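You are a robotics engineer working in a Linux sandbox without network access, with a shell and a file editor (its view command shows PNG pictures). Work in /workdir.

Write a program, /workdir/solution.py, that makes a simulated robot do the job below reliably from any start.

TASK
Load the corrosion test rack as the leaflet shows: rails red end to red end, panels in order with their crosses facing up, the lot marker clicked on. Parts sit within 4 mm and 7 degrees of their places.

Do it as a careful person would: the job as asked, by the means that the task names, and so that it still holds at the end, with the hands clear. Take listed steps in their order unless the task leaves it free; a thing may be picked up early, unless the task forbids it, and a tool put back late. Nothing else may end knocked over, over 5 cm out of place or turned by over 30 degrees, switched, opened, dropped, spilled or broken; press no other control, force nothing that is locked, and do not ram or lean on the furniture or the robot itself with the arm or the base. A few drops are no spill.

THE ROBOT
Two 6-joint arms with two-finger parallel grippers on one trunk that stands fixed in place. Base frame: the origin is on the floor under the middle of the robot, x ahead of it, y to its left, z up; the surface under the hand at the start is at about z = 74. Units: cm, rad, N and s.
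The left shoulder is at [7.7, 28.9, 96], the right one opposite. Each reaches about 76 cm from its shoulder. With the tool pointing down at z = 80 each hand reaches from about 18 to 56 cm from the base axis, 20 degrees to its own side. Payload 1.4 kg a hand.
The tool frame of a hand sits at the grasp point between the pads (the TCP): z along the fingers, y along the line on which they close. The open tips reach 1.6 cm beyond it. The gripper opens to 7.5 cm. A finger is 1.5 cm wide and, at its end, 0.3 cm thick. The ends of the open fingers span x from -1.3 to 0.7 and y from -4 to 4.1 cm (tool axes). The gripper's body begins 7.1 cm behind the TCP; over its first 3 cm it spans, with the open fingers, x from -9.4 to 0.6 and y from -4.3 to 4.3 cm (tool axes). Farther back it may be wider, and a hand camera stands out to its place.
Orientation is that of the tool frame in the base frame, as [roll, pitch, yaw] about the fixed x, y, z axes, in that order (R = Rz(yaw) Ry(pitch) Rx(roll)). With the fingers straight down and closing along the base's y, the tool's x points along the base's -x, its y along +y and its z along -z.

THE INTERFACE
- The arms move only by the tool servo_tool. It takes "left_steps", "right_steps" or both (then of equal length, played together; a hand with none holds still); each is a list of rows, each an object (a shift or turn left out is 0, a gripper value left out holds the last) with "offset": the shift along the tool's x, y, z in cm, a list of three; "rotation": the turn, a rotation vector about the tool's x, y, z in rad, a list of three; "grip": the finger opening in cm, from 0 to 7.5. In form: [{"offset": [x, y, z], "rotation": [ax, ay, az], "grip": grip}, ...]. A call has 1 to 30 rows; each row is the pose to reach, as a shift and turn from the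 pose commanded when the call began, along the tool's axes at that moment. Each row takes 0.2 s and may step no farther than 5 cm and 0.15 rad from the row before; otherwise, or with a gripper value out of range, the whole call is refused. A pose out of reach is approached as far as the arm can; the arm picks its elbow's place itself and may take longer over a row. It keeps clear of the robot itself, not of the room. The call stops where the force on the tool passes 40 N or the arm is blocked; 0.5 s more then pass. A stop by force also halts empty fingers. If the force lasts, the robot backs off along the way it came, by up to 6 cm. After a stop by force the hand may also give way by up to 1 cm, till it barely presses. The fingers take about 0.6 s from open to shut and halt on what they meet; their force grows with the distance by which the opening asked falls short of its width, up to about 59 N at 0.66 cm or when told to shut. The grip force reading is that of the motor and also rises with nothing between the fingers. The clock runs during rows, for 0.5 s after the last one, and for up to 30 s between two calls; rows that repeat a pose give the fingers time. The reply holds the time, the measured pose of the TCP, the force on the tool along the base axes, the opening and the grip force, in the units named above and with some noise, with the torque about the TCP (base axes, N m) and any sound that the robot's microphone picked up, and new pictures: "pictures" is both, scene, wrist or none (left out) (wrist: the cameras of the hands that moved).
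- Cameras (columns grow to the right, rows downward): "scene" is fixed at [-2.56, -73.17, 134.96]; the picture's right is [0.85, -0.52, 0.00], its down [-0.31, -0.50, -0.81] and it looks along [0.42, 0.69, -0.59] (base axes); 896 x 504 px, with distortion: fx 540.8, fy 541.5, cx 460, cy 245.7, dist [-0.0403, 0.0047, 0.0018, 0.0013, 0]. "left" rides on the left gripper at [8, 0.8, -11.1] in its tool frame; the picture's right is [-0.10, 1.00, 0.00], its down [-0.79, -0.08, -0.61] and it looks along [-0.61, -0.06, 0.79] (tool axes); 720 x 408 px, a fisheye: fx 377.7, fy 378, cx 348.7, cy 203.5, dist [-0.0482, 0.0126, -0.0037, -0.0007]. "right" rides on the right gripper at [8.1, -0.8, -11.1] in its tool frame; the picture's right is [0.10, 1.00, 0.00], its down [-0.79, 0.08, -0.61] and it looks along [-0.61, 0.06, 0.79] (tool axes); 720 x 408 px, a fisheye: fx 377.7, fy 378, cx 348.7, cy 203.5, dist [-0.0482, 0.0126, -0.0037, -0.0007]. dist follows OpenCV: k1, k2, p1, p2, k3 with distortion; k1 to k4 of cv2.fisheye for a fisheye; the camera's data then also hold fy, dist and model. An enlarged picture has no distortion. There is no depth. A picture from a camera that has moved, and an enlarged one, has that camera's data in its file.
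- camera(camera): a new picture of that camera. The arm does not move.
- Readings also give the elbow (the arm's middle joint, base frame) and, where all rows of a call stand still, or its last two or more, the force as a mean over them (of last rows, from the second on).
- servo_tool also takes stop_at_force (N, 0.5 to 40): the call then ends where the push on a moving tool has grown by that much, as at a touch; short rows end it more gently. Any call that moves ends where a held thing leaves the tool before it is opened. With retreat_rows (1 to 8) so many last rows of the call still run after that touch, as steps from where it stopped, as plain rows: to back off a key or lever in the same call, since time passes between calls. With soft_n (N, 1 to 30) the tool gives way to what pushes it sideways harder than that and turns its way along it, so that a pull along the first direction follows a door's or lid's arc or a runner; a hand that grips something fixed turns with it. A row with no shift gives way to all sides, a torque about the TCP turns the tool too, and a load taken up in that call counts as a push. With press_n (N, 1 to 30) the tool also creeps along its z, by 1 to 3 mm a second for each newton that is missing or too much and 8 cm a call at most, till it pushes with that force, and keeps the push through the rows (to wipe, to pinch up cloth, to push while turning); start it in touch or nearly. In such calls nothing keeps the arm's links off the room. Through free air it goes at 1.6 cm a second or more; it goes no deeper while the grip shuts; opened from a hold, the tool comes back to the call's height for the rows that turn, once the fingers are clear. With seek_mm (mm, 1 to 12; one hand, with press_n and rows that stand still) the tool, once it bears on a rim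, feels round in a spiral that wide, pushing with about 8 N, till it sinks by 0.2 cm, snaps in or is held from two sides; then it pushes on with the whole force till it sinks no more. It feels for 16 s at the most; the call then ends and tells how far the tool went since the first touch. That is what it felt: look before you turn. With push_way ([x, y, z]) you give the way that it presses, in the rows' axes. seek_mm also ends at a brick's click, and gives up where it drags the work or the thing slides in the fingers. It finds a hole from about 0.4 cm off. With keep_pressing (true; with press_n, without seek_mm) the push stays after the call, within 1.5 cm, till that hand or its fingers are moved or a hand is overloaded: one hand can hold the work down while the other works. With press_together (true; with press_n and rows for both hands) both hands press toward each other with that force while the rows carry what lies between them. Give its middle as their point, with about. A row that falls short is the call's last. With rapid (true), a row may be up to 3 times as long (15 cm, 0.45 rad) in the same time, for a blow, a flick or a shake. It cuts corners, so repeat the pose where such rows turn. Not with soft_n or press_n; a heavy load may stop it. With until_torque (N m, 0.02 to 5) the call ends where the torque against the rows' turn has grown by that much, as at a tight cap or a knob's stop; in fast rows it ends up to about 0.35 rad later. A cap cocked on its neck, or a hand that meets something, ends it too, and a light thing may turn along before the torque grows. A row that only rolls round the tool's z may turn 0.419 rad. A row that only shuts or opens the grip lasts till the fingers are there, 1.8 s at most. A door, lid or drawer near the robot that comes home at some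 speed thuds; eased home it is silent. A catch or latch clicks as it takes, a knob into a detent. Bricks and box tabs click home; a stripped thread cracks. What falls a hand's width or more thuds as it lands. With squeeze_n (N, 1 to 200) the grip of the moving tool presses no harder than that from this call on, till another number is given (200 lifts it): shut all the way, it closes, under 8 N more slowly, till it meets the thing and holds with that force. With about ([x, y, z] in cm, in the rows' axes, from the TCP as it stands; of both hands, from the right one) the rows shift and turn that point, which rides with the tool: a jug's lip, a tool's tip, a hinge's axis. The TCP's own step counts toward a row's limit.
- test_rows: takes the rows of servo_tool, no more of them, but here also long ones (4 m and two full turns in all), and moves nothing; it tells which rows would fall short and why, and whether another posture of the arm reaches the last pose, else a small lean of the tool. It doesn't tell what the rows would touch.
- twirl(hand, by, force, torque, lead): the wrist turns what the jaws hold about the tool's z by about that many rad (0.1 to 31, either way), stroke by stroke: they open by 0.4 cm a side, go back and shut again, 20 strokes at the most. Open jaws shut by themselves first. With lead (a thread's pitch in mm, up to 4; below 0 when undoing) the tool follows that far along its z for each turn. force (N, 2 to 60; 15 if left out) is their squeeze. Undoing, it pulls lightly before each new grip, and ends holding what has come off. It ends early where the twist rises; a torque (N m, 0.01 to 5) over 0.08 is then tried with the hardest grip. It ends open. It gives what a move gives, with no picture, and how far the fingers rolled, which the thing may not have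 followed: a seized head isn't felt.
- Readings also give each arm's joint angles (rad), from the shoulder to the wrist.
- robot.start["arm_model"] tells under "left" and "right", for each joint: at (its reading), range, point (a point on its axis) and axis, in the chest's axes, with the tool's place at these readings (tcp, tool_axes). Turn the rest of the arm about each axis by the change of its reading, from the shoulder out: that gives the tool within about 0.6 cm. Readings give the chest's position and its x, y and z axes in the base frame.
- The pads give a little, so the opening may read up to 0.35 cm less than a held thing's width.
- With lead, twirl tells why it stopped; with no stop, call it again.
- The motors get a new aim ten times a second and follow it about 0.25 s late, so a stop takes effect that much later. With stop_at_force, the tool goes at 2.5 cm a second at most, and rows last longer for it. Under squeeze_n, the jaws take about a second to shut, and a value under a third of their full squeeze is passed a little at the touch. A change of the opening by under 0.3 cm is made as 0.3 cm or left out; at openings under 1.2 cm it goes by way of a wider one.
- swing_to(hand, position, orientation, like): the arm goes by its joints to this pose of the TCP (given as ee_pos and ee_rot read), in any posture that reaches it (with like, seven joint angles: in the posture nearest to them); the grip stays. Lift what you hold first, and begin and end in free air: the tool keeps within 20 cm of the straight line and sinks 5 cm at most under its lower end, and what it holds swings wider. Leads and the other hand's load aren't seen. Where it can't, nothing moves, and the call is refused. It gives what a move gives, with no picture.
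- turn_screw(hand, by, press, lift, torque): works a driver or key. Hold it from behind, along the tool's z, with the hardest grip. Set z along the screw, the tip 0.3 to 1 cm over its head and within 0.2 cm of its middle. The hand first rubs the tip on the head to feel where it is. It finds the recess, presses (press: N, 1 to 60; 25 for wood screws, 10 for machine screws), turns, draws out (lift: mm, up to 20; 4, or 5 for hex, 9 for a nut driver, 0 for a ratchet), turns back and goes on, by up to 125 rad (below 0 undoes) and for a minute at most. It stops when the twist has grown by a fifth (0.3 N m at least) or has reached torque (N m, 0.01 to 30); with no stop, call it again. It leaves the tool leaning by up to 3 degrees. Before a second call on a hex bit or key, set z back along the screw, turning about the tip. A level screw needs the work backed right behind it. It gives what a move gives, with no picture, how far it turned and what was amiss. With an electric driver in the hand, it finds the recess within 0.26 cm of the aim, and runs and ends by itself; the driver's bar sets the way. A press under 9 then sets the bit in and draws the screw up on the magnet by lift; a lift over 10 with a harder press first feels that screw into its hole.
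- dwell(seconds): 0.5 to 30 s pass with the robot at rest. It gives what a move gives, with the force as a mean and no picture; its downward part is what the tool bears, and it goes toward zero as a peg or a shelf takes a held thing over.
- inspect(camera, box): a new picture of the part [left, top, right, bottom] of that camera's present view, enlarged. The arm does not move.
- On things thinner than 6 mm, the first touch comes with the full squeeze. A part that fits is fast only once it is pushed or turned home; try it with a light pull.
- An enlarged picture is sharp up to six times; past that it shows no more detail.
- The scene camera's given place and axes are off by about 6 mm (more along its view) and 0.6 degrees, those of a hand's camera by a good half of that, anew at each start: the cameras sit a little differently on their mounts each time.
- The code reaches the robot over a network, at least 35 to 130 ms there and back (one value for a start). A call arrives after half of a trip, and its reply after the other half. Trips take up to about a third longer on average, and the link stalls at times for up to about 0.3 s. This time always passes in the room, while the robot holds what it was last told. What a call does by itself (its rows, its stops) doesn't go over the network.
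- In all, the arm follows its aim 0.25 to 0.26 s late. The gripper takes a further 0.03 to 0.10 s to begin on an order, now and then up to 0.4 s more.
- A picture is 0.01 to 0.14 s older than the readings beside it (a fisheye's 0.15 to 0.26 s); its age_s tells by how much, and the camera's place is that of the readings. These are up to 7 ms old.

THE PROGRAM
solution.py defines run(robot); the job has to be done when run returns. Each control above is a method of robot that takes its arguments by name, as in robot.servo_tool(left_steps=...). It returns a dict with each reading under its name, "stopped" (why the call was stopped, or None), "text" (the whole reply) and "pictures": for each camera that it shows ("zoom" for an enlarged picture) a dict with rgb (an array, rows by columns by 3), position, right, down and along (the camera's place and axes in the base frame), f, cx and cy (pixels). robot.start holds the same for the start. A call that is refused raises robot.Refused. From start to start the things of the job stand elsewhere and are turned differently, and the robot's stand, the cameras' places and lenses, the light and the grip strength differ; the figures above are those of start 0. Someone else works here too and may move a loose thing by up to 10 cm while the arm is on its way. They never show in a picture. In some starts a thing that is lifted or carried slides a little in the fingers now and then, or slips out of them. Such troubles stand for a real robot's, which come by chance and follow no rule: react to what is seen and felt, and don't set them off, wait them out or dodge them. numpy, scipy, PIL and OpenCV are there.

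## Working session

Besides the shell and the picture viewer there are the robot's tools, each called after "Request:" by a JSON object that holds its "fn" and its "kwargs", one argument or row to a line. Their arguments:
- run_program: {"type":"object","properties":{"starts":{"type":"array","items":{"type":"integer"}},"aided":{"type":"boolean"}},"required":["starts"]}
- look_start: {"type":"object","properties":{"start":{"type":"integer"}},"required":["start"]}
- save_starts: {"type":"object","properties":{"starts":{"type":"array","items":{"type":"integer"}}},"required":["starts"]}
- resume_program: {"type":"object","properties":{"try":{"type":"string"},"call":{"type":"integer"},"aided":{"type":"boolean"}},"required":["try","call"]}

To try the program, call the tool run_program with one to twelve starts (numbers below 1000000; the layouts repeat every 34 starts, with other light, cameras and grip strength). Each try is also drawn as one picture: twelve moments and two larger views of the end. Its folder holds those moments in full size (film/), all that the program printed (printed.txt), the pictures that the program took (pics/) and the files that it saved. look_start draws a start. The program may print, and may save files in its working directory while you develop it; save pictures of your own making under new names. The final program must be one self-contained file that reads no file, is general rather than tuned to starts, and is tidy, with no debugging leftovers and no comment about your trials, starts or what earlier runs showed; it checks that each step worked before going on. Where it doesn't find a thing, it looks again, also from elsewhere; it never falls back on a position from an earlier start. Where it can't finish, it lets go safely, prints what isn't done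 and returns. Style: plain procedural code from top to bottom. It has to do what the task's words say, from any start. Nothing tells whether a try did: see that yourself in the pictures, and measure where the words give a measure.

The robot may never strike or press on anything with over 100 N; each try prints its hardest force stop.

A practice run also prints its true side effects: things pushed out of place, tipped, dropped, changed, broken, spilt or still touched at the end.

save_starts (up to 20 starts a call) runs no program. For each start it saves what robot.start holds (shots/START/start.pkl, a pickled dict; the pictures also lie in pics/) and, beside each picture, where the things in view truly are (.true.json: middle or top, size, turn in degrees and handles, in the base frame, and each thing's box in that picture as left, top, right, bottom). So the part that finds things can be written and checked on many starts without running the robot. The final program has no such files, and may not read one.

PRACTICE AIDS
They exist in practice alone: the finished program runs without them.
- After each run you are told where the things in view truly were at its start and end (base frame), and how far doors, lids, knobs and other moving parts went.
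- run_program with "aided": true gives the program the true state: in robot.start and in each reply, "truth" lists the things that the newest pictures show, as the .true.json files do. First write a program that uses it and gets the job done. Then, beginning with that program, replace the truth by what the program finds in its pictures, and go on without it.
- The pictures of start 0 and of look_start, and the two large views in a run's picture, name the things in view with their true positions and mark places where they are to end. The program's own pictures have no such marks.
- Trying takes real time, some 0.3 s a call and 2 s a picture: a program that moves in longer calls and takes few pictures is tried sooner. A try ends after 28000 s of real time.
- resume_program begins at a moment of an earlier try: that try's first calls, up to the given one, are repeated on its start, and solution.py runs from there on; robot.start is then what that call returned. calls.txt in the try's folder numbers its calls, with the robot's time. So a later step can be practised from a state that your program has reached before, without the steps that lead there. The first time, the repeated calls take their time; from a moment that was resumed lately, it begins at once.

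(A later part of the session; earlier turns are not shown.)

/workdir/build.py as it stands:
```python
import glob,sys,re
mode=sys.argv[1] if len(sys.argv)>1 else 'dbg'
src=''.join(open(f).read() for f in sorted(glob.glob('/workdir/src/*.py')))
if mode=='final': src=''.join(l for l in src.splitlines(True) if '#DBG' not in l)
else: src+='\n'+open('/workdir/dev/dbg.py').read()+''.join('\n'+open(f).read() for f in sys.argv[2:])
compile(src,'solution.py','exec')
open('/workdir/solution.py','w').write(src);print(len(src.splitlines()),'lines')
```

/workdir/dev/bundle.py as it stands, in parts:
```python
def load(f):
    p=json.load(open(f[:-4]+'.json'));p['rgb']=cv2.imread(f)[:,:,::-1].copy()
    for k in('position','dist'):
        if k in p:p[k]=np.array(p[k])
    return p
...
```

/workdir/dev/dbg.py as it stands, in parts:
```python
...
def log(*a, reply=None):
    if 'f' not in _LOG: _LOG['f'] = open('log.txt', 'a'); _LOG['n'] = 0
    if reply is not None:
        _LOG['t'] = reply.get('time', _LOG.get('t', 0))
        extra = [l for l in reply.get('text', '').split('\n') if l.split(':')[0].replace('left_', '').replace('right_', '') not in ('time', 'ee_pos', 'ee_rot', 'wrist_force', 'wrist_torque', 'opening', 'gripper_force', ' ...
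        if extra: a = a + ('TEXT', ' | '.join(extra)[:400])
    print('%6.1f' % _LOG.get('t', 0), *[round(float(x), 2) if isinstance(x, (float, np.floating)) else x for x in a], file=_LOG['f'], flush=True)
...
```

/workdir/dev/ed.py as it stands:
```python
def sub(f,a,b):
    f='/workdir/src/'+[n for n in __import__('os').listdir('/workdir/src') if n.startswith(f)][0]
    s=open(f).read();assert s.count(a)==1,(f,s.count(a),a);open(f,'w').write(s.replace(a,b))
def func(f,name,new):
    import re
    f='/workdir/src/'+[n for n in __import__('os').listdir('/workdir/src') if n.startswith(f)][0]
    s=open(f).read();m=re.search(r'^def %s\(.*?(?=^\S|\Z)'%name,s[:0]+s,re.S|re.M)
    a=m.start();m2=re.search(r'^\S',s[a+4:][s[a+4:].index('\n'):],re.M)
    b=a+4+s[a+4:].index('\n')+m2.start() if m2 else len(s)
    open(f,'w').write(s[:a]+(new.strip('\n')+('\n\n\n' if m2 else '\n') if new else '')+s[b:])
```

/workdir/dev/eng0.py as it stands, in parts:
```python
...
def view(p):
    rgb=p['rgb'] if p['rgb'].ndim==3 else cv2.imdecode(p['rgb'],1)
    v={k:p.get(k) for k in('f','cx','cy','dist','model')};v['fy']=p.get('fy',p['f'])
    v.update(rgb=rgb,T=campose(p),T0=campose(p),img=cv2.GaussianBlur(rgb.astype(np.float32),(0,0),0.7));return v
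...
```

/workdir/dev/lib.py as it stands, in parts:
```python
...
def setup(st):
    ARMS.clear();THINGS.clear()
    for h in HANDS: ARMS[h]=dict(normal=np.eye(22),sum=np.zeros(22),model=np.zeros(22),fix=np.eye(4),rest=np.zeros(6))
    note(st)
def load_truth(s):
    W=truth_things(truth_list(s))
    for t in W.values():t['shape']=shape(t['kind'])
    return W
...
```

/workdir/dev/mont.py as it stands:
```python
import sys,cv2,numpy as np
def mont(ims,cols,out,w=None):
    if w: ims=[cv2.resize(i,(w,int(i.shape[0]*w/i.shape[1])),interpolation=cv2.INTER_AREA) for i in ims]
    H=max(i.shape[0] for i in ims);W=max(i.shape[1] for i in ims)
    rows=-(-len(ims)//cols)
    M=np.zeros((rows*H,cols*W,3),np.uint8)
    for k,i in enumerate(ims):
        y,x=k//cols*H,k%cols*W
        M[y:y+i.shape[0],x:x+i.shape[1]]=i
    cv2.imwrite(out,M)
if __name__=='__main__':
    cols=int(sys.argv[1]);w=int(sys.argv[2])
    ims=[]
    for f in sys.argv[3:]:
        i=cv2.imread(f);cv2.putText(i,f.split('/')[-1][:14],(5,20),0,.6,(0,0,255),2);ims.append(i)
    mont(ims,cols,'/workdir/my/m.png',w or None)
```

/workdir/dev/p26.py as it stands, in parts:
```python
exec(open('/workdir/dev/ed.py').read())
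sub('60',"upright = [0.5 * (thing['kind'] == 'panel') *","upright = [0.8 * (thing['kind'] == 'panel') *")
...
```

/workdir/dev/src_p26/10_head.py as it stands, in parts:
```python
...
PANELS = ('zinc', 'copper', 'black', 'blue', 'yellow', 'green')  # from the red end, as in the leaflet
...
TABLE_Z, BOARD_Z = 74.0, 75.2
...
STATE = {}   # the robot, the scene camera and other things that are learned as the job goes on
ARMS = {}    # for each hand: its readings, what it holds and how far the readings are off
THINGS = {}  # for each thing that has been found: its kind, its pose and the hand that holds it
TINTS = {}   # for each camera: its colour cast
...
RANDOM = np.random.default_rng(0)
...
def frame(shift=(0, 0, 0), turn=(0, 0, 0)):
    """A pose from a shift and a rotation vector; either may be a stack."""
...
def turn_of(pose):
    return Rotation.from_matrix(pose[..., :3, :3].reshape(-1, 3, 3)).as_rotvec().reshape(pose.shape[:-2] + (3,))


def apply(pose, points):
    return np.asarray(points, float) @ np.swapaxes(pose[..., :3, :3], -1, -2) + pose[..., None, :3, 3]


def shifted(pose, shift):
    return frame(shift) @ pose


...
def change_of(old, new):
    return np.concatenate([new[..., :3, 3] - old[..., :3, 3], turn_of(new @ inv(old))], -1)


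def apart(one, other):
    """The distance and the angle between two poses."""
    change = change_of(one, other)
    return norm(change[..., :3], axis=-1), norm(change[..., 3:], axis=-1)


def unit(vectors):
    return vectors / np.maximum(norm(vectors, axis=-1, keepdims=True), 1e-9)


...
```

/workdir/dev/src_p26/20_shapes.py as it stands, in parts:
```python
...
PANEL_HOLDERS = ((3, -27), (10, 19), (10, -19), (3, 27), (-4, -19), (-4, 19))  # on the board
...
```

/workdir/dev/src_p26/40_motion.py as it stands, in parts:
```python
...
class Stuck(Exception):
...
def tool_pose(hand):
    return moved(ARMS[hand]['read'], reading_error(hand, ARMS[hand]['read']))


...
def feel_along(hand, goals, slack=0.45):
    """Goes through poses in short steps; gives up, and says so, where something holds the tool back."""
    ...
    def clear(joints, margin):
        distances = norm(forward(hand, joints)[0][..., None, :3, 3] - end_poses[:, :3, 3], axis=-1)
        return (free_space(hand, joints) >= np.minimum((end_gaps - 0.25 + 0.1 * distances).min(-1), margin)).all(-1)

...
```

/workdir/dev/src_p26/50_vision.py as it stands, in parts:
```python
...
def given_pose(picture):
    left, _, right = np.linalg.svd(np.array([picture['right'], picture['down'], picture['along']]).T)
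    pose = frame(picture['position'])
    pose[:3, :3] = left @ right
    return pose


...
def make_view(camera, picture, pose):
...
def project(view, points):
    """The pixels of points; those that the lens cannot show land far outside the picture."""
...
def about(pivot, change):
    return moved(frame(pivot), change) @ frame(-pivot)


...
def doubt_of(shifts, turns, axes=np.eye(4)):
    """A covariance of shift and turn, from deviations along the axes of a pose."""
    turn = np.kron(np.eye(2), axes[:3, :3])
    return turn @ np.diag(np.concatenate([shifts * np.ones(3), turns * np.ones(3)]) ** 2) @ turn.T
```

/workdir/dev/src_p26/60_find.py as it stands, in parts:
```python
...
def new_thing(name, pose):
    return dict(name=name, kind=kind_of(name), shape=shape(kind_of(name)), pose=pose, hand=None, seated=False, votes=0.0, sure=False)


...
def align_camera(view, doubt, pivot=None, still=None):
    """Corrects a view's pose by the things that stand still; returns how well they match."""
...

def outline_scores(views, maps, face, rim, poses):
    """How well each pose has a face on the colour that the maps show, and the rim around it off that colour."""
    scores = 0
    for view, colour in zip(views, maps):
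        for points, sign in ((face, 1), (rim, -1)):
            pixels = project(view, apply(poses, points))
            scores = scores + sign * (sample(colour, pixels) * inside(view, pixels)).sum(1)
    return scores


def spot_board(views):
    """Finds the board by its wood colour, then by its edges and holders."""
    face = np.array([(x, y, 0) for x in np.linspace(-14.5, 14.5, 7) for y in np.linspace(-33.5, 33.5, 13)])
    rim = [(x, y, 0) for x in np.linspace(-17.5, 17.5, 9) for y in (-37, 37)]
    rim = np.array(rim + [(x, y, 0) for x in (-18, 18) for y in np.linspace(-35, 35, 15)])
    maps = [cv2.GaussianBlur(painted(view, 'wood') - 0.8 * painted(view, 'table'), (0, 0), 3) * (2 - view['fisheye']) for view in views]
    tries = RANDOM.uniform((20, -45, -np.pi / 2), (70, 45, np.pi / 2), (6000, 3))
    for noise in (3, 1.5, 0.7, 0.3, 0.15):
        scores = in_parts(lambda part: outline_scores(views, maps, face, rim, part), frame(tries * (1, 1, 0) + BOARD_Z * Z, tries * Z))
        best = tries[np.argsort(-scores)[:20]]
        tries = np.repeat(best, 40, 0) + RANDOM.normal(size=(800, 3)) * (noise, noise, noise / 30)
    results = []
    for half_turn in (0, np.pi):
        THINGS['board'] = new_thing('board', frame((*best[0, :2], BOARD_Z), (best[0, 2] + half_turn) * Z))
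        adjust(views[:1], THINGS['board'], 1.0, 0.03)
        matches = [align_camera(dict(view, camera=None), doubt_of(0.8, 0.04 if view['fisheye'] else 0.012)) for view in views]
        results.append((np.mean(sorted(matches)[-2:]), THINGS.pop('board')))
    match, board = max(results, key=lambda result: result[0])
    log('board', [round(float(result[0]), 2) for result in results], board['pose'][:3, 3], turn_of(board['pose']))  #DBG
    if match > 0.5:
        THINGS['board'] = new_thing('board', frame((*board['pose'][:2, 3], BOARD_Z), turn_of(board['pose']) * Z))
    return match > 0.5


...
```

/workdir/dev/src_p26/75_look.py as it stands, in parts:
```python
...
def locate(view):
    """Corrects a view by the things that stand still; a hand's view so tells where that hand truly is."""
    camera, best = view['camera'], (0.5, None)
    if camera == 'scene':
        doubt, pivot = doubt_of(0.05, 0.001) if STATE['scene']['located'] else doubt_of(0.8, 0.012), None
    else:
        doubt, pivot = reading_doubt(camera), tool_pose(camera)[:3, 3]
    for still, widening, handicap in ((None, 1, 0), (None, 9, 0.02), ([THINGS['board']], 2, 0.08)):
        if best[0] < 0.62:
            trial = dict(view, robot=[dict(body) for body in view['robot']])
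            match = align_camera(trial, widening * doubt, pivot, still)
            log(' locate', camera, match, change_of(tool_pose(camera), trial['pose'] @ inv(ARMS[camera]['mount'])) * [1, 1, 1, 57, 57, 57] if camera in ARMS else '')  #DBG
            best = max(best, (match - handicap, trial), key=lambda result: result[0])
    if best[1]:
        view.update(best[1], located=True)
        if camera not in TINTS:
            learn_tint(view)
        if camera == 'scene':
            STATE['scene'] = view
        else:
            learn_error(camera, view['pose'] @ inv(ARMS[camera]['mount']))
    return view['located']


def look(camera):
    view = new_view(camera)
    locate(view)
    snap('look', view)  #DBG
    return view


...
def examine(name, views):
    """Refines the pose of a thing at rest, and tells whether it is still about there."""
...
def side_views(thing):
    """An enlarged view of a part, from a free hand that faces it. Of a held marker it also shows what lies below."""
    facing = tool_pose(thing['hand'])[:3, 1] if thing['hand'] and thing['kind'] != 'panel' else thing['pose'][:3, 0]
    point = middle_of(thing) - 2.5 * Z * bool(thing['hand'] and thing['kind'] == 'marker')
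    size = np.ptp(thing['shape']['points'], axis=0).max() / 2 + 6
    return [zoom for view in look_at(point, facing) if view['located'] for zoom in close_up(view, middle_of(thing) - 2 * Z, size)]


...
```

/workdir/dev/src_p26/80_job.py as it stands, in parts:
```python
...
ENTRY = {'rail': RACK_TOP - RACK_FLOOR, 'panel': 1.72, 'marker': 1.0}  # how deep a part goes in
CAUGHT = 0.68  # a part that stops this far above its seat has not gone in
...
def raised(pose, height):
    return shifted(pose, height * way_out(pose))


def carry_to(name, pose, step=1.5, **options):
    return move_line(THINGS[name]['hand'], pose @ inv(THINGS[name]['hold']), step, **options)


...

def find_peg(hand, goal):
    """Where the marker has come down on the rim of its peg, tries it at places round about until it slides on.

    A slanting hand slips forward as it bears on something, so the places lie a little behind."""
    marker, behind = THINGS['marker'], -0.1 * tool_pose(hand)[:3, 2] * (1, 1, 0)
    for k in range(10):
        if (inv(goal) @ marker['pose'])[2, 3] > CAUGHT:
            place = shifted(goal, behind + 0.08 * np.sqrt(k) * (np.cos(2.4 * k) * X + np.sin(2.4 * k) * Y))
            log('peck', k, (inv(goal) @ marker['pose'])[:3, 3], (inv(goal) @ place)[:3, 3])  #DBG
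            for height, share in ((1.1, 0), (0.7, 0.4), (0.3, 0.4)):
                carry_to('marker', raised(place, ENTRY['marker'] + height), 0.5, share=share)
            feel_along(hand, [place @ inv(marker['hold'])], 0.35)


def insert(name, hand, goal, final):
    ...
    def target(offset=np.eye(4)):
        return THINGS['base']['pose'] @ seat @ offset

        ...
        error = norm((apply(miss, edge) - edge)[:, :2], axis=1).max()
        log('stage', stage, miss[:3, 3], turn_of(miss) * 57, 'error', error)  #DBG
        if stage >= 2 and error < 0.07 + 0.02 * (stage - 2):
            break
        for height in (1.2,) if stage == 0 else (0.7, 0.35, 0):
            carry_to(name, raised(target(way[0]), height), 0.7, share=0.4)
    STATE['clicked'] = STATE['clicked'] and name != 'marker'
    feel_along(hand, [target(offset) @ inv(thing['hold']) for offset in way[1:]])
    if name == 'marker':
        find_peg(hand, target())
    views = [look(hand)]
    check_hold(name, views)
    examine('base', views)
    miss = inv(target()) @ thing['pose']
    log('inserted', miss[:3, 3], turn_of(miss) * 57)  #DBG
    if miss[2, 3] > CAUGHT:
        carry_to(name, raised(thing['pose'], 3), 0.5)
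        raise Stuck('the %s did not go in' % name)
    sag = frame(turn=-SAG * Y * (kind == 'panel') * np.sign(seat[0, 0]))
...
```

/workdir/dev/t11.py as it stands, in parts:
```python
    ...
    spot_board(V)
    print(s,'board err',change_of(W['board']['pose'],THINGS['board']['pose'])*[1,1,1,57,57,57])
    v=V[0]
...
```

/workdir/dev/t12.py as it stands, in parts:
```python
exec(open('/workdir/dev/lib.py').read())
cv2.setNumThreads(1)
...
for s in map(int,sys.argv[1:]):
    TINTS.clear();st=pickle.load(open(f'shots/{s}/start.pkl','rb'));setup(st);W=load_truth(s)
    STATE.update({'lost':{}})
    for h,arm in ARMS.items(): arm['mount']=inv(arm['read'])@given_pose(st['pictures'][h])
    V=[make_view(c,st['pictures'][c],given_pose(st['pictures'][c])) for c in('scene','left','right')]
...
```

```bash
cd /workdir && cat > dev/t13.py <<'EOF'
exec(open('/workdir/dev/lib.py').read())
cv2.setNumThreads(1)
for s in map(int,sys.argv[1:]):
    TINTS.clear();st=pickle.load(open(f'shots/{s}/start.pkl','rb'));setup(st);W=load_truth(s)
    STATE.update({'lost':{}})
    for h,arm in ARMS.items(): arm['mount']=inv(arm['read'])@given_pose(st['pictures'][h])
    V=[make_view(c,st['pictures'][c],given_pose(st['pictures'][c])) for c in('scene','left','right')]
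    spot_board(V);v=V[0]
    print(s,'board err',change_of(W['board']['pose'],THINGS['board']['pose'])*[1,1,1,57,57,57])
    middle=THINGS['board']['pose'][:3,3];R=[]
    for doubt in (doubt_of(0.8,0.012),doubt_of(0.4,0.005),doubt_of(0.2,0.003)):
      R=[]
      for k in range(20):
        t=dict(v,camera=None,pose=about(middle, RANDOM.normal(size=6) * (0.4,0.4,0,0,0,0.02) * (k > 0)) @ v['pose']);R.append((align_camera(t,doubt),t['pose']))
      R.sort(key=lambda r:-r[0])
      if doubt[0,0]>.5:ref=None
      P=apply(THINGS['board']['pose'],[(x,y,0) for x,y in PANEL_HOLDERS])
      print(' ',' '.join('%.2f/%.0f'%(m,norm(project(dict(v,pose=p),P)-project(v,P),axis=1).max()) for m,p in R))
EOF
OMP_NUM_THREADS=1 python3 dev/t13.py 1032 1047 45 35 1044
```

```text
1032 board err [0.35 2.55 0.   0.   0.   0.86]
  0.61/3 0.60/3 0.60/3 0.59/3 0.59/3 0.58/3 0.58/3 0.58/3 0.58/3 0.58/3 0.58/3 0.57/3 0.57/3 0.56/3 0.56/3 0.55/1 0.55/3 0.52/2 0.51/3 0.34/27
  0.59/3 0.58/2 0.58/1 0.58/2 0.58/3 0.57/3 0.57/1 0.56/3 0.56/3 0.55/1 0.54/0 0.54/0 0.53/1 0.53/0 0.52/5 0.51/3 0.50/3 0.50/3 0.49/5 0.47/6
  0.57/2 0.57/2 0.57/2 0.57/2 0.57/3 0.56/1 0.56/3 0.56/2 0.56/3 0.56/2 0.55/2 0.54/0 0.53/1 0.53/1 0.53/5 0.52/2 0.51/2 0.50/4 0.50/4 0.49/5
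1047 board err [ 1.35 -0.77  0.    0.    0.    0.37]
  0.66/0 0.65/0 0.65/0 0.65/1 0.65/1 0.64/1 0.64/0 0.63/1 0.46/13 0.46/14 0.46/14 0.46/14 0.46/13 0.45/13 0.45/13 0.45/14 0.45/13 0.44/13 0.44/14 0.43/13
  0.66/0 0.65/1 0.64/0 0.64/1 0.64/1 0.64/0 0.64/1 0.64/1 0.63/0 0.63/0 0.63/0 0.63/1 0.63/1 0.62/1 0.61/2 0.61/2 0.59/2 0.59/2 0.58/2 0.56/2
  0.66/0 0.65/0 0.65/0 0.65/1 0.64/0 0.64/1 0.64/1 0.63/1 0.63/0 0.63/0 0.63/1 0.63/0 0.63/1 0.63/1 0.62/1 0.62/1 0.61/1 0.61/2 0.60/2 0.58/2
45 board err [-0.53 -0.27  0.    0.    0.    1.66]
  0.58/1 0.58/1 0.58/1 0.58/1 0.58/1 0.58/1 0.57/2 0.57/1 0.57/1 0.57/2 0.57/1 0.57/2 0.57/2 0.57/1 0.56/2 0.56/1 0.55/2 0.55/2 0.55/2 0.54/4
  0.58/1 0.58/1 0.57/1 0.57/1 0.57/1 0.57/1 0.57/1 0.56/1 0.56/1 0.56/5 0.56/2 0.56/1 0.55/3 0.55/3 0.54/2 0.53/4 0.53/4 0.53/2 0.53/3 0.51/1
  0.64/5 0.57/1 0.57/1 0.57/2 0.57/1 0.57/1 0.56/1 0.55/1 0.55/3 0.55/1 0.55/2 0.54/4 0.54/4 0.53/2 0.53/2 0.52/1 0.52/1 0.52/1 0.50/3 0.50/1
35 board err [-0.6  -0.21  0.    0.    0.    1.29]
  0.62/7 0.62/7 0.62/6 0.54/6 0.53/6 0.52/6 0.52/6 0.52/1 0.52/1 0.52/1 0.52/1 0.52/1 0.51/3 0.51/2 0.51/2 0.51/1 0.51/1 0.51/0 0.51/1 0.51/3
  0.62/7 0.62/6 0.61/7 0.58/6 0.53/5 0.53/6 0.52/1 0.51/1 0.51/2 0.51/1 0.51/1 0.51/2 0.51/0 0.50/0 0.50/1 0.48/5 0.47/4 0.42/10 0.42/7 0.40/9
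  0.62/7 0.59/7 0.52/2 0.51/0 0.51/2 0.51/1 0.51/1 0.50/2 0.49/3 0.49/2 0.49/1 0.49/1 0.47/3 0.46/2 0.45/4 0.44/4 0.43/4 0.42/8 0.42/7 0.42/5
1044 board err [-0.17 -0.67  0.    0.    0.   -0.96]
  0.66/3 0.66/3 0.66/4 0.66/3 0.65/4 0.65/3 0.65/3 0.59/2 0.59/1 0.59/1 0.58/1 0.58/0 0.58/1 0.58/1 0.58/1 0.57/1 0.57/1 0.57/0 0.57/1 0.57/1
  0.67/4 0.66/4 0.66/4 0.65/3 0.65/4 0.64/4 0.64/4 0.61/3 0.59/1 0.59/1 0.58/2 0.58/1 0.58/1 0.58/1 0.57/0 0.57/1 0.57/1 0.57/1 0.57/0 0.56/1
  0.66/4 0.65/4 0.65/3 0.64/3 0.63/3 0.63/3 0.62/4 0.61/3 0.60/3 0.58/3 0.58/1 0.58/2 0.57/1 0.57/0 0.57/2 0.54/2 0.54/3 0.53/4 0.49/4 0.48/4
```

```bash
cd /workdir && cat > dev/t12.py <<'EOF'
exec(open('/workdir/dev/lib.py').read())
cv2.setNumThreads(1)
def register(view,n,doubt,spread):
    board = THINGS['board']['pose']
    still = [THINGS['board']] + [new_thing(name, board @ frame((x, y, 0))) for name, (x, y) in zip(PANELS, PANEL_HOLDERS)]
    best, middle = (0, view['pose']), THINGS['board']['pose'][:3, 3];hist=[]
    for k in range(n):
        trial = dict(view, camera=None, pose=about(middle, RANDOM.normal(size=6) * spread * (k > 0)) @ best[1])
        best = max(best, (align_camera(trial, doubt, still=still), trial['pose']), key=lambda r:r[0]);hist.append(best)
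    return hist
for s in map(int,sys.argv[1:]):
    TINTS.clear();st=pickle.load(open(f'shots/{s}/start.pkl','rb'));setup(st);W=load_truth(s)
    STATE.update({'lost':{}})
    for h,arm in ARMS.items(): arm['mount']=inv(arm['read'])@given_pose(st['pictures'][h])
    V=[make_view(c,st['pictures'][c],given_pose(st['pictures'][c])) for c in('scene','left','right')]
    if not spot_board(V):print(s,'none');continue
    v=V[0];t0=time.time()
    H=[register(v,14,doubt_of(0.4,0.005),(0.4,0.4,0,0,0,0.02)),register(v,14,doubt_of(0.4,0.005),(0.4,0.4,0,0,0,0.02))]
    best=max((h[-1] for h in H),key=lambda r:r[0])
    P=apply(THINGS['board']['pose'],[(x,y,0) for x,y in PANEL_HOLDERS])
    def err(p): return norm(project(dict(v,pose=p),P)-project(dict(v,pose=best[1]),P),axis=1).max()
    # how far the camera is from its given pose when the board is at its true pose
    cam=W['board']['pose']@inv(THINGS['board']['pose'])@best[1] if 'board' in W else best[1]
    print(s,'%.2f'%best[0],' | '.join(' '.join('%.1f'%err(h[k][1]) for k in (0,2,5,9,13)) for h in H),'%.1fs'%((time.time()-t0)/2),'cam%.1fcm/%.1fdeg'%(apart(cam,v['pose'])[0],57*apart(cam,v['pose'])[1]),flush=True)
EOF
export OMP_NUM_THREADS=1
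A=$(ls shots | grep -E '^[0-9]+$' | sort -n | awk 'NR%2'); B=$(ls shots | grep -E '^[0-9]+$' | sort -n | awk 'NR%2==0')
(timeout 560 python3 dev/t12.py $A > my/a.txt 2>&1 &) ; timeout 560 python3 dev/t12.py $B > my/b.txt 2>&1; sleep 8; cat my/a.txt my/b.txt | wc -l; cat my/a.txt my/b.txt | awk '{m=0; for(i=3;i<NF-1;i++) if ($i+0>1.0) m=1; if (m||$2<0.62) print}'; cat my/a.txt my/b.txt | awk '{print $NF}' | sort | tail -8
```

```text
96
1032 0.70 1.1 0.6 1.1 0.8 0.3 | 1.1 1.2 1.2 0.0 0.0 1.5s cam1.7cm/0.5deg
31 0.70 1.1 0.0 0.0 0.0 0.0 | 1.0 1.0 2.1 2.1 2.1 1.4s cam1.3cm/0.3deg
45 0.75 4.4 0.7 0.7 0.3 0.0 | 4.6 0.9 0.3 0.3 0.3 1.6s cam0.8cm/0.3deg
1019 0.75 3.4 1.3 1.1 0.5 0.5 | 3.5 1.0 0.4 0.3 0.0 1.5s cam1.2cm/1.2deg
1031 0.71 1.6 1.6 0.6 0.0 0.0 | 1.7 0.6 0.3 0.3 0.5 1.4s cam0.5cm/0.9deg
1037 0.76 1.1 1.1 0.3 0.3 0.3 | 1.1 1.1 1.2 0.0 0.0 1.6s cam1.5cm/0.8deg
1049 0.73 0.9 0.4 1.1 1.1 1.1 | 0.9 0.6 0.0 0.0 0.0 1.5s cam1.3cm/0.7deg
cam1.7cm/0.5deg
cam1.7cm/0.5deg
cam1.8cm/0.4deg
cam2.0cm/0.5deg
cam2.2cm/0.3deg
cam2.2cm/0.4deg
cam2.3cm/0.7deg
cam2.7cm/0.8deg
```

```bash
cd /workdir && cat > dev/p27.py <<'EOF'
exec(open('/workdir/dev/ed.py').read())
sub('60', '''def outline_scores(''', '''def register(scene):
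    """Aligns the scene camera with the board and the panels on it. Parallel edges can mislead a fit, so the best of many counts."""
    board, best = THINGS['board']['pose'], (0, scene['pose'])
    still = [THINGS['board']] + [new_thing(name, board @ frame((x, y, 0))) for name, (x, y) in zip(PANELS, PANEL_HOLDERS)]
    for _ in range(14):
        trial = dict(scene, pose=about(board[:3, 3], RANDOM.normal(size=6) * (0.4, 0.4, 0, 0, 0, 0.02)) @ best[1])
        best = max(best, (align_camera(trial, doubt_of(0.4, 0.005), still=still), trial['pose']), key=lambda result: result[0])
    THINGS['board']['pose'] = frame((*board[:2, 3], BOARD_Z), turn_of(scene['given'] @ inv(best[1]) @ board) * Z)
    scene['pose'] = THINGS['board']['pose'] @ inv(board) @ best[1]
    log('register', best[0], change_of(board, THINGS['board']['pose']) * 57)  #DBG


def outline_scores(''')
sub('60', '''        THINGS['board'] = new_thing('board', frame((*board['pose'][:2, 3], BOARD_Z), turn_of(board['pose']) * Z))
''', '''        THINGS['board'] = board
        register(views[0])
''')
sub('75', '''doubt, pivot = doubt_of(0.05, 0.001) if STATE['scene']['located'] else doubt_of(0.8, 0.012), None''', '''doubt, pivot = doubt_of(0.05, 0.001), None''')
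sub('75', '''    facing = tool_pose(thing['hand'])[:3, 1] if thing['hand'] and thing['kind'] != 'panel' else thing['pose'][:3, 0]
''', '''    facing = thing['pose'][:3, 0]
    if thing['hand']:  # a held part can only swing about the line between the pads
        facing = tool_pose(thing['hand'])[:3, 1]
        facing = unit(facing + 0.7 * thing['pose'][:3, 0] * (thing['kind'] == 'panel'))
''')
EOF
python3 dev/p27.py; grep -n "located" src/*.py | cut -c1-150; sed -n '/^def vantages/,/^def /p' src/70_plan.py; sed -n '/^def feel_along/,/^def /p' src/40_motion.py; sed -n '/^def seat_pose/,/^def /p;/^def seats_of/,/^def /p;/^def way_out/,/^def /p' src/*.py
```

```text
src/50_vision.py:34:                fisheye=picture.get('model') == 'fisheye', pose=pose, given=given_pose(picture), robot=robot_bodies(), maps={}, lo
src/75_look.py:45:        view.update(best[1], located=True)
src/75_look.py:52:    return view['located']
src/75_look.py:74:    zoom.update(pose=trial['pose'] if match > 0.5 else zoom['pose'], located=match > 0.5 or view['located'])
src/75_look.py:127:        if view['located'] and name not in ('board', 'leaflet') and not thing['hand'] and not thing['seated']:
src/75_look.py:190:    return [zoom for view in look_at(point, facing) if view['located'] for zoom in close_up(view, middle_of(thing) - 2 * Z, size)]
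src/75_look.py:199:    views, lost = [view for view in views if view['located']], STATE['lost']
def vantages(hand, target, facing):
    """Tool poses from which the hand's camera has a clear view of a point, best along a given normal."""
    ways = unit(RANDOM.normal(size=(3000, 3)) * (1, 1, 0.4) + 1.2 * Z)
    distances = RANDOM.uniform(20, 45, 3000)
    sideways = unit(np.cross(ways, RANDOM.normal(size=(3000, 3))))
    cameras = frame(target + ways * distances[:, None])
    cameras[:, :3, :3] = np.stack([sideways, np.cross(sideways, ways), -ways], -1)
    tools = cameras @ frame(turn=-0.25 * X) @ inv(ARMS[hand]['mount'])
    joints, room = solve(hand, tools)
    costs = distances / 15 + 1.5 * (1 - np.abs(ways @ facing)) + 0.2 * np.abs(joints[:, 5]) + RANDOM.uniform(0, 0.3, 3000)
    fair = np.nonzero((room > 0.12) & (tools[:, 2, 3] > 88))[0]
    fair = fair[np.argsort(costs[fair])[:150]]
    if len(fair):
        bodies = list(THINGS.values()) + [body for body in robot_bodies() if body['camera'] != hand]
        fair = fair[(free_space(hand, joints[fair]) > 2.5) & (cast(target, ways[fair], bodies)[0] > distances[fair])]
    return tools[fair]
def feel_along(hand, goals, slack=0.45):
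    """Goes through poses in short steps; gives up, and says so, where something holds the tool back."""
    for start, goal in zip([tool_pose(hand), *goals], goals):
        for pose in line(start, goal, 0.6):
            if not move_line(hand, pose, 0.25, share=0, stop_at_force=35) or apart(tool_pose(hand), pose)[0] > slack:
                return False
    return True


def set_grip(hand, opening, rows=2, **options):
def seat_pose(name, side=1):
    """Where a part belongs, in the frame of the base."""
    if name in RAILS:
        return frame((0, 1.5 * side, RACK_FLOOR))
    if name in PANELS:
        foot = SLOT_FLOOR + 0.05
        return frame((SLOTS[PANELS.index(name)] + (3 - foot) * np.tan(LEAN), 0, RACK_FLOOR + foot), -LEAN * Y)
    return frame((PEG_X, 0, RACK_TOP + 1.3))


# ---------------------------------------------------------------- arm geometry and clearance

SIDE = {'left': 1.0, 'right': -1.0}
LOWEST = np.array([-2.583, -1.535, 0.035, -1.535, 0.035, -2.059])
HIGHEST = np.array([3.019, 2.059, 3.054, 1.535, 3.106, 2.059])
SHOULDER_OUT, UPPER_ARM, FOREARM, ELBOW_BEND, WRIST, TOOL_LENGTH, TOOL_OFFSET = 2.0, 26.4, 25.22, 0.2404, 7.39, 16.65, 4.4


def arm_axis(hand):
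def way_out(pose):
    """The direction in which a thing leaves its place: along its slot, or straight up."""
    return np.where(np.abs(pose[..., 2:3, 2]) > 0.7, pose[..., :3, 2] * np.sign(pose[..., 2:3, 2]), Z)


def way_off(pose, tool):
def seats_of(name):
    """The poses, in the frame of the base, in which a part is rightly placed."""
    if name in RAILS:
        taken = [(inv(THINGS['base']['pose']) @ THINGS[other]['pose'])[1, 3]
                 for other in RAILS if other != name and is_seated(other)]
        return np.array([seat_pose(name, side) for side in (1, -1) if not any(y * side > 0 for y in taken)])
    return seat_pose(name) @ frame(turn=np.arange(24 if name == 'marker' else 1)[:, None] * np.pi / 12 * Z)


def meeting_poses(kind):
```

```bash
cd /workdir && cat > dev/p28.py <<'EOF'
exec(open('/workdir/dev/ed.py').read())
sub('75', "facing + 0.7 * thing", "facing + 0.9 * thing")
func('80', 'find_peg', '''
def feel_round(name, seat):
    """Where a part has come down on the rim of its peg or slot, tries it at places round about until it slides home.

    A slanting hand slips forward as it bears on the peg, so the places for the marker lie a little behind."""
    thing = THINGS[name]
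    hand, entry, steps = thing['hand'], ENTRY[thing['kind']], np.arange(10)[:, None]
    if name == 'marker':
        offsets = -0.1 * tool_pose(hand)[:3, 2] * (1, 1, 0) + 0.08 * np.sqrt(steps) * (np.cos(2.4 * steps) * X + np.sin(2.4 * steps) * Y)
    else:
        offsets = np.outer((0.28, -0.28, 0.56, -0.56), thing['pose'][:3, 0])
    for offset in offsets:
        if (inv(THINGS['base']['pose'] @ seat) @ thing['pose'])[2, 3] > CAUGHT:
            log('peck', (inv(THINGS['base']['pose'] @ seat) @ thing['pose'])[:3, 3], offset)  #DBG
            carry_to(name, raised(shifted(THINGS['base']['pose'] @ seat, offset), entry + 1.1), 0.5, share=0)
            if name != 'marker':
                examine('base', [look(hand)])
            place = shifted(THINGS['base']['pose'] @ seat, offset)
            for height in (0.7, 0.3):
                carry_to(name, raised(place, entry + height), 0.5, share=0.4)
            feel_along(hand, [place @ inv(thing['hold'])], 0.35)
''')
sub('80', '''    if name == 'marker':
        find_peg(hand, target())
''', '''    if kind != 'rail':
        feel_round(name, seat)
''')
EOF
python3 dev/p28.py; python3 build.py dbg; export OMP_NUM_THREADS=1
A=$(ls shots | grep -E '^[0-9]+$' | sort -n | awk 'NR%2'); B=$(ls shots | grep -E '^[0-9]+$' | sort -n | awk 'NR%2==0')
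(timeout 570 python3 dev/t9.py q $A > my/a.txt 2>&1 &) ; timeout 570 python3 dev/t9.py q $B > my/b.txt 2>&1; sleep 5; cat my/a.txt my/b.txt | wc -l;  cat my/a.txt my/b.txt | awk 'NF>8' | cut -c1-170
```

```text
2376 lines
59
22 [0.71, 0.43 b1.6 v3 t3 leaf0.75/0.5 second rail:0.4/20? 19s
30 [0.65, 0.44 b1.1 v3 t3 leaf0.73 MISSING-second rail 16s
1006 [0.66, 0.38 b1.0 v3 t3 leaf0.71 MISSING-second rail 17s
7 [0.67, 0.35 b1.1 v3 t3 leaf0.66/0.4 MISSING-marker 20s
13 [0.66, 0.43 b2.6 v2 t2 leaf0.78/0.5 MISSING-marker 15s
19 [0.68, 0.41 b0.6 v3 t3 leaf0.75 MISSING-second rail 19s
31 [0.65, 0.39 b1.6 v2 t2 leaf0.7 MISSING-marker 15s
55 [0.65, 0.41 b1.1 v2 t2 leaf0.69 MISSING-second rail MISSING-yellow 12s
```

Request:
{"fn": "run_program", "kwargs": {
  "starts": [45,105,35,136,141,147,154,165]
}}

```text
start 45: the program ran to its end; ended at 966 s after 648 calls; force stops 0; side effects: none; picture: runs/039_start45/film.png
truly, at the start (base frame, cm): panel rack base middle [28.5, -12.3, 77.4], turned -100.0 degrees; slotted rail middle [35.7, -19.3, 76.7], turned -91.0 degrees; slotted rail middle [54.7, -19.5, 76.7], turned 89.0 degrees; zinc plated test panel middle [45.9, -46.4, 78.9], turned 179.0 degrees; copper plated test panel middle [53.4, -0.5, 78.9], turned -1.0 degrees; black oxide test panel middle [52.9, -38.5, 78.9], turned 179.0 degrees; blue painted test panel middle [46.5, 7.6, 78.9], turned 179.0 degrees; yellow painted test panel middle [38.9, -38.3, 78.9], turned -1.0 degrees; green painted test panel middle [39.4, -0.4, 78.9], turned 179.0 degrees; lot marker middle [32.7, -48.7, 76.1], turned -155.0 degrees; corrosion test kit board middle [43.2, -19.4, 75.3], turned -91.0 degrees; yellow banana plug middle [55.2, 32.0, 74.6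], turned -90.0 degrees; yellow banana plug middle [55.2, 28.0, 74.6], turned -90.0 degrees; red banana plug middle [55.2, 23.5, 74.6], turned -90.0 degrees; red banana plug middle [55.2, 19.5, 74.6], turned -90.0 degrees; leaflet middle [74.0, -27.2, 87.3], turned -82.0 degrees
truly, at the end (base frame, cm): panel rack base middle [30.6, -14.1, 77.4], turned -90.0 degrees; slotted rail middle [29.1, -14.1, 78.2], turned -90.0 degrees; slotted rail middle [32.1, -14.1, 78.2], turned -90.0 degrees; zinc plated test panel middle [30.6, -5.9, 81.5], turned -90.0 degrees; copper plated test panel middle [30.6, -8.8, 81.5], turned -90.0 degrees; black oxide test panel middle [30.5, -11.7, 81.5], turned -90.0 degrees; blue painted test panel middle [30.7, -14.6, 81.5], turned -90.0 degrees; yellow painted test panel middle [30.6, -17.5, 81.5], turned -90.0 degrees; green painted test panel middle [30.6, -20.4, 81.5], turned -90.0 degrees; lot marker middle [30.5, -25.5, 79.9], turned -104.0 degrees
setback copper the copper did not go in
setback copper the copper did not go in
setback copper the copper or the base has shifted

start 105: the program ran to its end; ended at 875 s after 514 calls; force stops 0; side effects: none; picture: runs/039_start105/film.png
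truly, at the start (base frame, cm): panel rack base middle [36.5, -7.1, 77.4], turned 89.0 degrees; slotted rail middle [41.9, -15.0, 76.7], turned -89.0 degrees; slotted rail middle [60.9, -14.7, 76.7], turned 91.0 degrees; zinc plated test panel middle [52.8, -41.8, 78.9], turned -179.0 degrees; copper plated test panel middle [59.2, 4.3, 78.9], turned 1.0 degrees; black oxide test panel middle [59.7, -33.7, 78.9], turned -179.0 degrees; blue painted test panel middle [52.1, 12.2, 78.9], turned -179.0 degrees; yellow painted test panel middle [45.7, -33.9, 78.9], turned 1.0 degrees; green painted test panel middle [45.2, 4.1, 78.9], turned -179.0 degrees; lot marker middle [44.0, -39.5, 76.1], turned -134.0 degrees; red banana plug middle [60.2, 24.5, 74.6], turned -90.0 degrees; red banana plug middle [60.2, 28.5, 74.6], turned -90.0 degrees; yellow banana plug middle [60.2, 33.0, 74.6], turned -90.0 degrees; black banana plug middle [60.2, -52.5, 74.6], turned -90.0 degrees; corrosion test kit board middle [49.4, -14.9, 75.3], turned -89.0 degrees; black banana plug middle [60.2, -56.5, 74.6], turned -90.0 degrees
truly, at the end (base frame, cm): panel rack base middle [36.7, -5.2, 77.4], turned 88.0 degrees; slotted rail middle [35.2, -5.2, 78.2], turned 88.0 degrees; slotted rail middle [38.2, -5.3, 78.2], turned 88.0 degrees; zinc plated test panel middle [36.3, -13.4, 81.5], turned 88.0 degrees; copper plated test panel middle [47.1, -12.0, 76.2], turned 178.0 degrees; black oxide test panel middle [42.6, -12.2, 77.2], turned -2.0 degrees; blue painted test panel middle [52.1, 12.2, 78.9], turned -179.0 degrees; yellow painted test panel middle [45.7, -33.9, 78.9], turned 1.0 degrees; green painted test panel middle [45.2, 4.1, 78.9], turned -179.0 degrees;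 lot marker middle [43.8, -39.5, 76.1], turned -179.0 degrees
setback black the black did not go in
setback black the black did not go in
setback black the base is not where it was
setback black the base is not where it was
setback black the base is not where it was
setback black the base is not where it was
setback black the base is not where it was
setback black the base is not where it was
Stopped: the base is not where it was. Not done: black, blue, yellow, green, marker.

start 35: the program ran to its end; ended at 863 s after 543 calls; force stops 0; side effects: none; picture: runs/039_start35/film.png
truly, at the start (base frame, cm): panel rack base middle [47.4, -9.0, 77.4], turned -91.0 degrees; slotted rail middle [37.9, -8.9, 76.7], turned -91.0 degrees; slotted rail middle [56.9, -9.1, 76.7], turned 89.0 degrees; zinc plated test panel middle [48.1, -36.0, 78.9], turned 179.0 degrees; copper plated test panel middle [55.6, 9.9, 78.9], turned -1.0 degrees; black oxide test panel middle [55.2, -28.1, 78.9], turned 179.0 degrees; blue painted test panel middle [48.7, 18.0, 78.9], turned 179.0 degrees; yellow painted test panel middle [41.2, -27.9, 78.9], turned -1.0 degrees; green painted test panel middle [41.6, 10.1, 78.9], turned 179.0 degrees; lot marker middle [43.9, -34.7, 76.1], turned 103.0 degrees; red banana plug middle [55.2, 29.5, 74.6], turned -90.0 degrees; red banana plug middle [55.2, 33.5, 74.6], turned -90.0 degrees; yellow banana plug middle [55.2, 38.0, 74.6], turned -90.0 degrees; yellow banana plug middle [55.2, 42.0, 74.6], turned -90.0 degrees; corrosion test kit board middle [45.4, -9.0, 75.3], turned -91.0 degrees; black banana plug middle [55.2, -47.5, 74.6], turned -90.0 degrees
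truly, at the end (base frame, cm): panel rack base middle [47.7, -10.2, 77.4], turned -91.0 degrees; slotted rail middle [46.2, -10.2, 78.2], turned -91.0 degrees; slotted rail middle [49.2, -10.2, 78.2], turned -91.0 degrees; zinc plated test panel middle [47.9, -2.0, 81.5], turned -91.0 degrees; copper plated test panel middle [47.9, -4.9, 81.5], turned -91.0 degrees; black oxide test panel middle [47.8, -7.8, 81.5], turned -91.0 degrees; blue painted test panel middle [47.8, -10.7, 81.5], turned -91.0 degrees; yellow painted test panel middle [47.7, -13.6, 81.5], turned -91.0 degrees; green painted test panel middle [47.8, -16.5, 81.5], turned -91.0 degrees; lot marker middle [47.5, -21.6, 79.9], turned -103.0 degrees; yellow banana plug middle [55.2, 42.0, 74.6], turned -90.0 degrees
setback copper the copper does not sit right

start 136: the program ran to its end; ended at 898 s after 557 calls; force stops 0; side effects: none; picture: runs/039_start136/film.png
truly, at the start (base frame, cm): panel rack base middle [41.8, -13.0, 77.4], turned -90.0 degrees; slotted rail middle [28.3, -15.3, 76.7], turned -78.0 degrees; slotted rail middle [58.6, -8.6, 74.4], turned 82.0 degrees; zinc plated test panel middle [42.6, -40.0, 78.9], turned 180.0 degrees; copper plated test panel middle [50.0, 5.9, 78.9], turned 0.0 degrees; black oxide test panel middle [49.7, -32.1, 78.9], turned 180.0 degrees; blue painted test panel middle [43.0, 14.0, 78.9], turned 180.0 degrees; yellow painted test panel middle [35.7, -32.0, 78.9], turned 0.0 degrees; green painted test panel middle [36.0, 6.0, 78.9], turned 180.0 degrees; lot marker middle [27.3, -44.2, 76.1], turned -47.0 degrees; corrosion test kit board middle [39.8, -13.0, 75.3], turned -90.0 degrees; red banana plug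 middle [50.2, 24.5, 74.6], turned -90.0 degrees; red banana plug middle [50.2, 28.5, 74.6], turned -90.0 degrees; yellow banana plug middle [50.2, 33.0, 74.6], turned -90.0 degrees; yellow banana plug middle [50.2, 37.0, 74.6], turned -90.0 degrees; leaflet middle [72.1, -8.9, 87.3], turned -99.0 degrees
truly, at the end (base frame, cm): panel rack base middle [42.0, -13.1, 77.4], turned -90.0 degrees; slotted rail middle [43.5, -13.1, 78.2], turned -90.0 degrees; slotted rail middle [40.5, -13.1, 78.2], turned -90.0 degrees; zinc plated test panel middle [41.9, -4.9, 81.5], turned -90.0 degrees; copper plated test panel middle [42.1, -7.8, 81.5], turned -90.0 degrees; black oxide test panel middle [42.1, -10.7, 81.5], turned -90.0 degrees; blue painted test panel middle [41.9, -13.6, 81.5], turned -90.0 degrees; yellow painted test panel middle [42.0, -16.5, 81.5], turned -90.0 degrees; green painted test panel middle [42.0, -19.4, 81.5], turned -90.0 degrees; lot marker middle [42.0, -24.5, 79.9], turned -109.0 degrees; yellow banana plug middle [50.2, 37.0, 74.6], turned -90.0 degrees
setback second rail no clear way for the right hand
setback copper the copper does not sit right

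start 141: the program ran to its end; ended at 781 s after 484 calls; force stops 0; side effects: none; picture: runs/039_start141/film.png
truly, at the start (base frame, cm): panel rack base middle [42.2, -8.7, 77.4], turned -89.0 degrees; slotted rail middle [35.6, -10.8, 76.7], turned 95.0 degrees; slotted rail middle [51.7, -8.4, 76.7], turned 91.0 degrees; zinc plated test panel middle [43.9, -35.6, 78.9], turned -179.0 degrees; copper plated test panel middle [49.8, 10.5, 78.9], turned 1.0 degrees; black oxide test panel middle [50.7, -27.5, 78.9], turned -179.0 degrees; blue painted test panel middle [42.6, 18.4, 78.9], turned -179.0 degrees; yellow painted test panel middle [36.7, -27.8, 78.9], turned 1.0 degrees; green painted test panel middle [35.8, 10.2, 78.9], turned -179.0 degrees; lot marker middle [29.5, -34.6, 76.1], turned -53.0 degrees; corrosion test kit board middle [40.2, -8.7, 75.3], turned -89.0 degrees; red banana plug middle [50.2, 29.5, 74.6], turned -90.0 degrees; red banana plug middle [50.2, 33.5, 74.6], turned -90.0 degrees; yellow banana plug middle [50.2, 38.0, 74.6], turned -90.0 degrees; yellow banana plug middle [50.2, 42.0, 74.6], turned -90.0 degrees; leaflet middle [71.7, -14.6, 87.3], turned -91.0 degrees
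truly, at the end (base frame, cm): panel rack base middle [42.3, -9.0, 77.4], turned -89.0 degrees; slotted rail middle [43.8, -9.0, 78.2], turned -89.0 degrees; slotted rail middle [40.8, -9.0, 78.2], turned -89.0 degrees; zinc plated test panel middle [42.0, -0.8, 81.5], turned -89.0 degrees; copper plated test panel middle [42.3, -3.7, 81.5], turned -89.0 degrees; black oxide test panel middle [42.4, -6.6, 81.5], turned -89.0 degrees; blue painted test panel middle [42.4, -9.5, 81.5], turned -89.0 degrees; yellow painted test panel middle [42.4, -12.4, 81.5], turned -89.0 degrees; green painted test panel middle [42.4, -15.3, 81.5], turned -89.0 degrees; lot marker middle [42.5, -20.4, 79.9], turned -134.0 degrees; yellow banana plug middle [50.2, 42.0, 74.6], turned -90.0 degrees; yellow banana plug middle [50.2, 38.0, 74.6], turned -90.0 degrees; red banana plug middle [50.2, 33.5, 74.6], turned -90.0 degrees

start 147: the program ran to its end; ended at 770 s after 524 calls; force stops 0; side effects: none; picture: runs/039_start147/film.png
truly, at the start (base frame, cm): panel rack base middle [28.5, -12.3, 77.4], turned -100.0 degrees; slotted rail middle [35.7, -19.3, 76.7], turned -91.0 degrees; slotted rail middle [54.7, -19.5, 76.7], turned 89.0 degrees; zinc plated test panel middle [45.9, -46.4, 78.9], turned 179.0 degrees; copper plated test panel middle [53.4, -0.5, 78.9], turned -1.0 degrees; black oxide test panel middle [52.9, -38.5, 78.9], turned 179.0 degrees; blue painted test panel middle [46.5, 7.6, 78.9], turned 179.0 degrees; yellow painted test panel middle [38.9, -38.3, 78.9], turned -1.0 degrees; green painted test panel middle [39.4, -0.4, 78.9], turned 179.0 degrees; lot marker middle [32.7, -48.7, 76.1], turned -155.0 degrees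; corrosion test kit board middle [43.2, -19.4, 75.3], turned -91.0 degrees; red banana plug middle [55.2, 19.5, 74.6], turned -90.0 degrees; red banana plug middle [55.2, 23.5, 74.6], turned -90.0 degrees; black banana plug middle [55.2, -57.5, 74.6], turned -90.0 degrees; yellow banana plug middle [55.2, 28.0, 74.6], turned -90.0 degrees; black banana plug middle [55.2, -61.5, 74.6], turned -90.0 degrees
truly, at the end (base frame, cm): panel rack base middle [30.5, -12.0, 77.4], turned -92.0 degrees; slotted rail middle [29.0, -12.0, 78.2], turned -92.0 degrees; slotted rail middle [31.9, -12.1, 78.2], turned -92.0 degrees; zinc plated test panel middle [30.8, -3.8, 81.5], turned -92.0 degrees; copper plated test panel middle [30.7, -6.7, 81.5], turned -92.0 degrees; black oxide test panel middle [30.7, -9.6, 81.5], turned -92.0 degrees; blue painted test panel middle [30.4, -12.5, 81.5], turned -92.0 degrees; yellow painted test panel middle [30.5, -15.4, 81.5], turned -92.0 degrees; green painted test panel middle [30.3, -18.3, 81.5], turned -92.0 degrees; lot marker middle [30.1, -23.4, 79.9], turned -107.0 degrees; black banana plug middle [55.2, -57.5, 74.6], turned -90.0 degrees; black banana plug middle [55.2, -61.5, 74.6], turned -90.0 degrees

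start 154: the program ran to its end; ended at 1036 s after 688 calls; force stops 0; side effects: none; picture: runs/039_start154/film.png
truly, at the start (base frame, cm): panel rack base middle [43.0, 5.9, 77.4], turned 141.0 degrees; slotted rail middle [40.4, 28.3, 76.7], turned -50.0 degrees; slotted rail middle [48.3, 37.0, 76.7], turned 135.0 degrees; zinc plated test panel middle [61.6, 12.0, 78.9], turned -135.0 degrees; copper plated test panel middle [33.7, 49.2, 78.9], turned 45.0 degrees; black oxide test panel middle [60.8, 22.6, 78.9], turned -135.0 degrees; blue painted test panel middle [23.1, 49.8, 78.9], turned -135.0 degrees; yellow painted test panel middle [51.0, 12.6, 78.9], turned 45.0 degrees; green painted test panel middle [23.9, 39.2, 78.9], turned -135.0 degrees; lot marker middle [54.6, 12.9, 76.1], turned 149.0 degrees; corrosion test kit board middle [40.2, 28.8, 75.3], turned -45.0 degrees; red banana plug middle [21.7, 63.4, 74.6], turned -45.0 degrees; red banana plug middle [18.9, 66.3, 74.6], turned -45.0 degrees
truly, at the end (base frame, cm): panel rack base middle [43.5, 7.6, 77.4], turned 137.0 degrees; slotted rail middle [42.4, 6.5, 78.2], turned 137.0 degrees; slotted rail middle [44.5, 8.8, 78.2], turned 137.0 degrees; zinc plated test panel middle [49.5, 2.1, 81.5], turned 137.0 degrees; copper plated test panel middle [47.3, 4.0, 81.5], turned 137.0 degrees; black oxide test panel middle [45.2, 6.0, 81.5], turned 137.0 degrees; blue painted test panel middle [43.1, 8.0, 81.5], turned 137.0 degrees; yellow painted test panel middle [41.0, 10.0, 81.5], turned 137.0 degrees; green painted test panel middle [38.9, 12.0, 81.5], turned 137.0 degrees; lot marker middle [35.2, 15.4, 79.9], turned 63.0 degrees; red banana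 plug middle [21.7, 63.4, 74.6], turned -45.0 degrees; red banana plug middle [18.9, 66.3, 74.6], turned -45.0 degrees; yellow banana plug middle [15.7, 69.4, 74.6], turned -45.0 degrees; yellow banana plug middle [12.9, 72.3, 74.6], turned -45.0 degrees; red test lead middle [31.2, 75.7, 74.3]; yellow test lead middle [25.2, 81.7, 74.3]

start 165: the program ran to its end; ended at 864 s after 539 calls; force stops 0; side effects: none; picture: runs/039_start165/film.png
truly, at the start (base frame, cm): panel rack base middle [41.5, -9.0, 77.4], turned -90.0 degrees; slotted rail middle [32.0, -9.0, 76.7], turned -90.0 degrees; slotted rail middle [58.6, -10.3, 74.4], turned 98.0 degrees; zinc plated test panel middle [42.5, -36.0, 78.9], turned 180.0 degrees; copper plated test panel middle [49.5, 10.0, 78.9], turned 0.0 degrees; black oxide test panel middle [49.5, -28.0, 78.9], turned 180.0 degrees; blue painted test panel middle [42.5, 18.0, 78.9], turned 180.0 degrees; yellow painted test panel middle [35.5, -28.0, 78.9], turned 0.0 degrees; green painted test panel middle [35.5, 10.0, 78.9], turned 180.0 degrees; lot marker middle [27.7, -39.2, 76.1], turned 73.0 degrees; corrosion test kit board middle [39.5, -9.0, 75.3], turned -90.0 degrees; yellow banana plug middle [50.2, 42.0, 74.6], turned -90.0 degrees; yellow banana plug middle [50.2, 38.0, 74.6], turned -90.0 degrees; red banana plug middle [50.2, 33.5, 74.6], turned -90.0 degrees; red banana plug middle [50.2, 29.5, 74.6], turned -90.0 degrees
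truly, at the end (base frame, cm): panel rack base middle [41.7, -9.0, 77.4], turned -89.0 degrees; slotted rail middle [43.1, -9.0, 78.2], turned -89.0 degrees; slotted rail middle [40.2, -9.0, 78.2], turned -89.0 degrees; zinc plated test panel middle [41.6, -0.8, 81.5], turned -89.0 degrees; copper plated test panel middle [41.7, -3.7, 81.5], turned -89.0 degrees; black oxide test panel middle [41.6, -6.6, 81.5], turned -89.0 degrees; blue painted test panel middle [41.7, -9.5, 81.5], turned -89.0 degrees; yellow painted test panel middle [41.6, -12.4, 81.5], turned -89.0 degrees; green painted test panel middle [41.7, -15.3, 81.5], turned -89.0 degrees; lot marker middle [41.8, -20.4, 79.9], turned -134.0 degrees; yellow banana plug middle [50.2, 42.0, 74.6], turned -90.0 degrees; yellow banana plug middle [50.2, 38.0, 74.6], turned -90.0 degrees; red banana plug middle [50.2, 33.5, 74.6], turned -90.0 degrees
setback first rail there is no way to bring the first rail to its place
```

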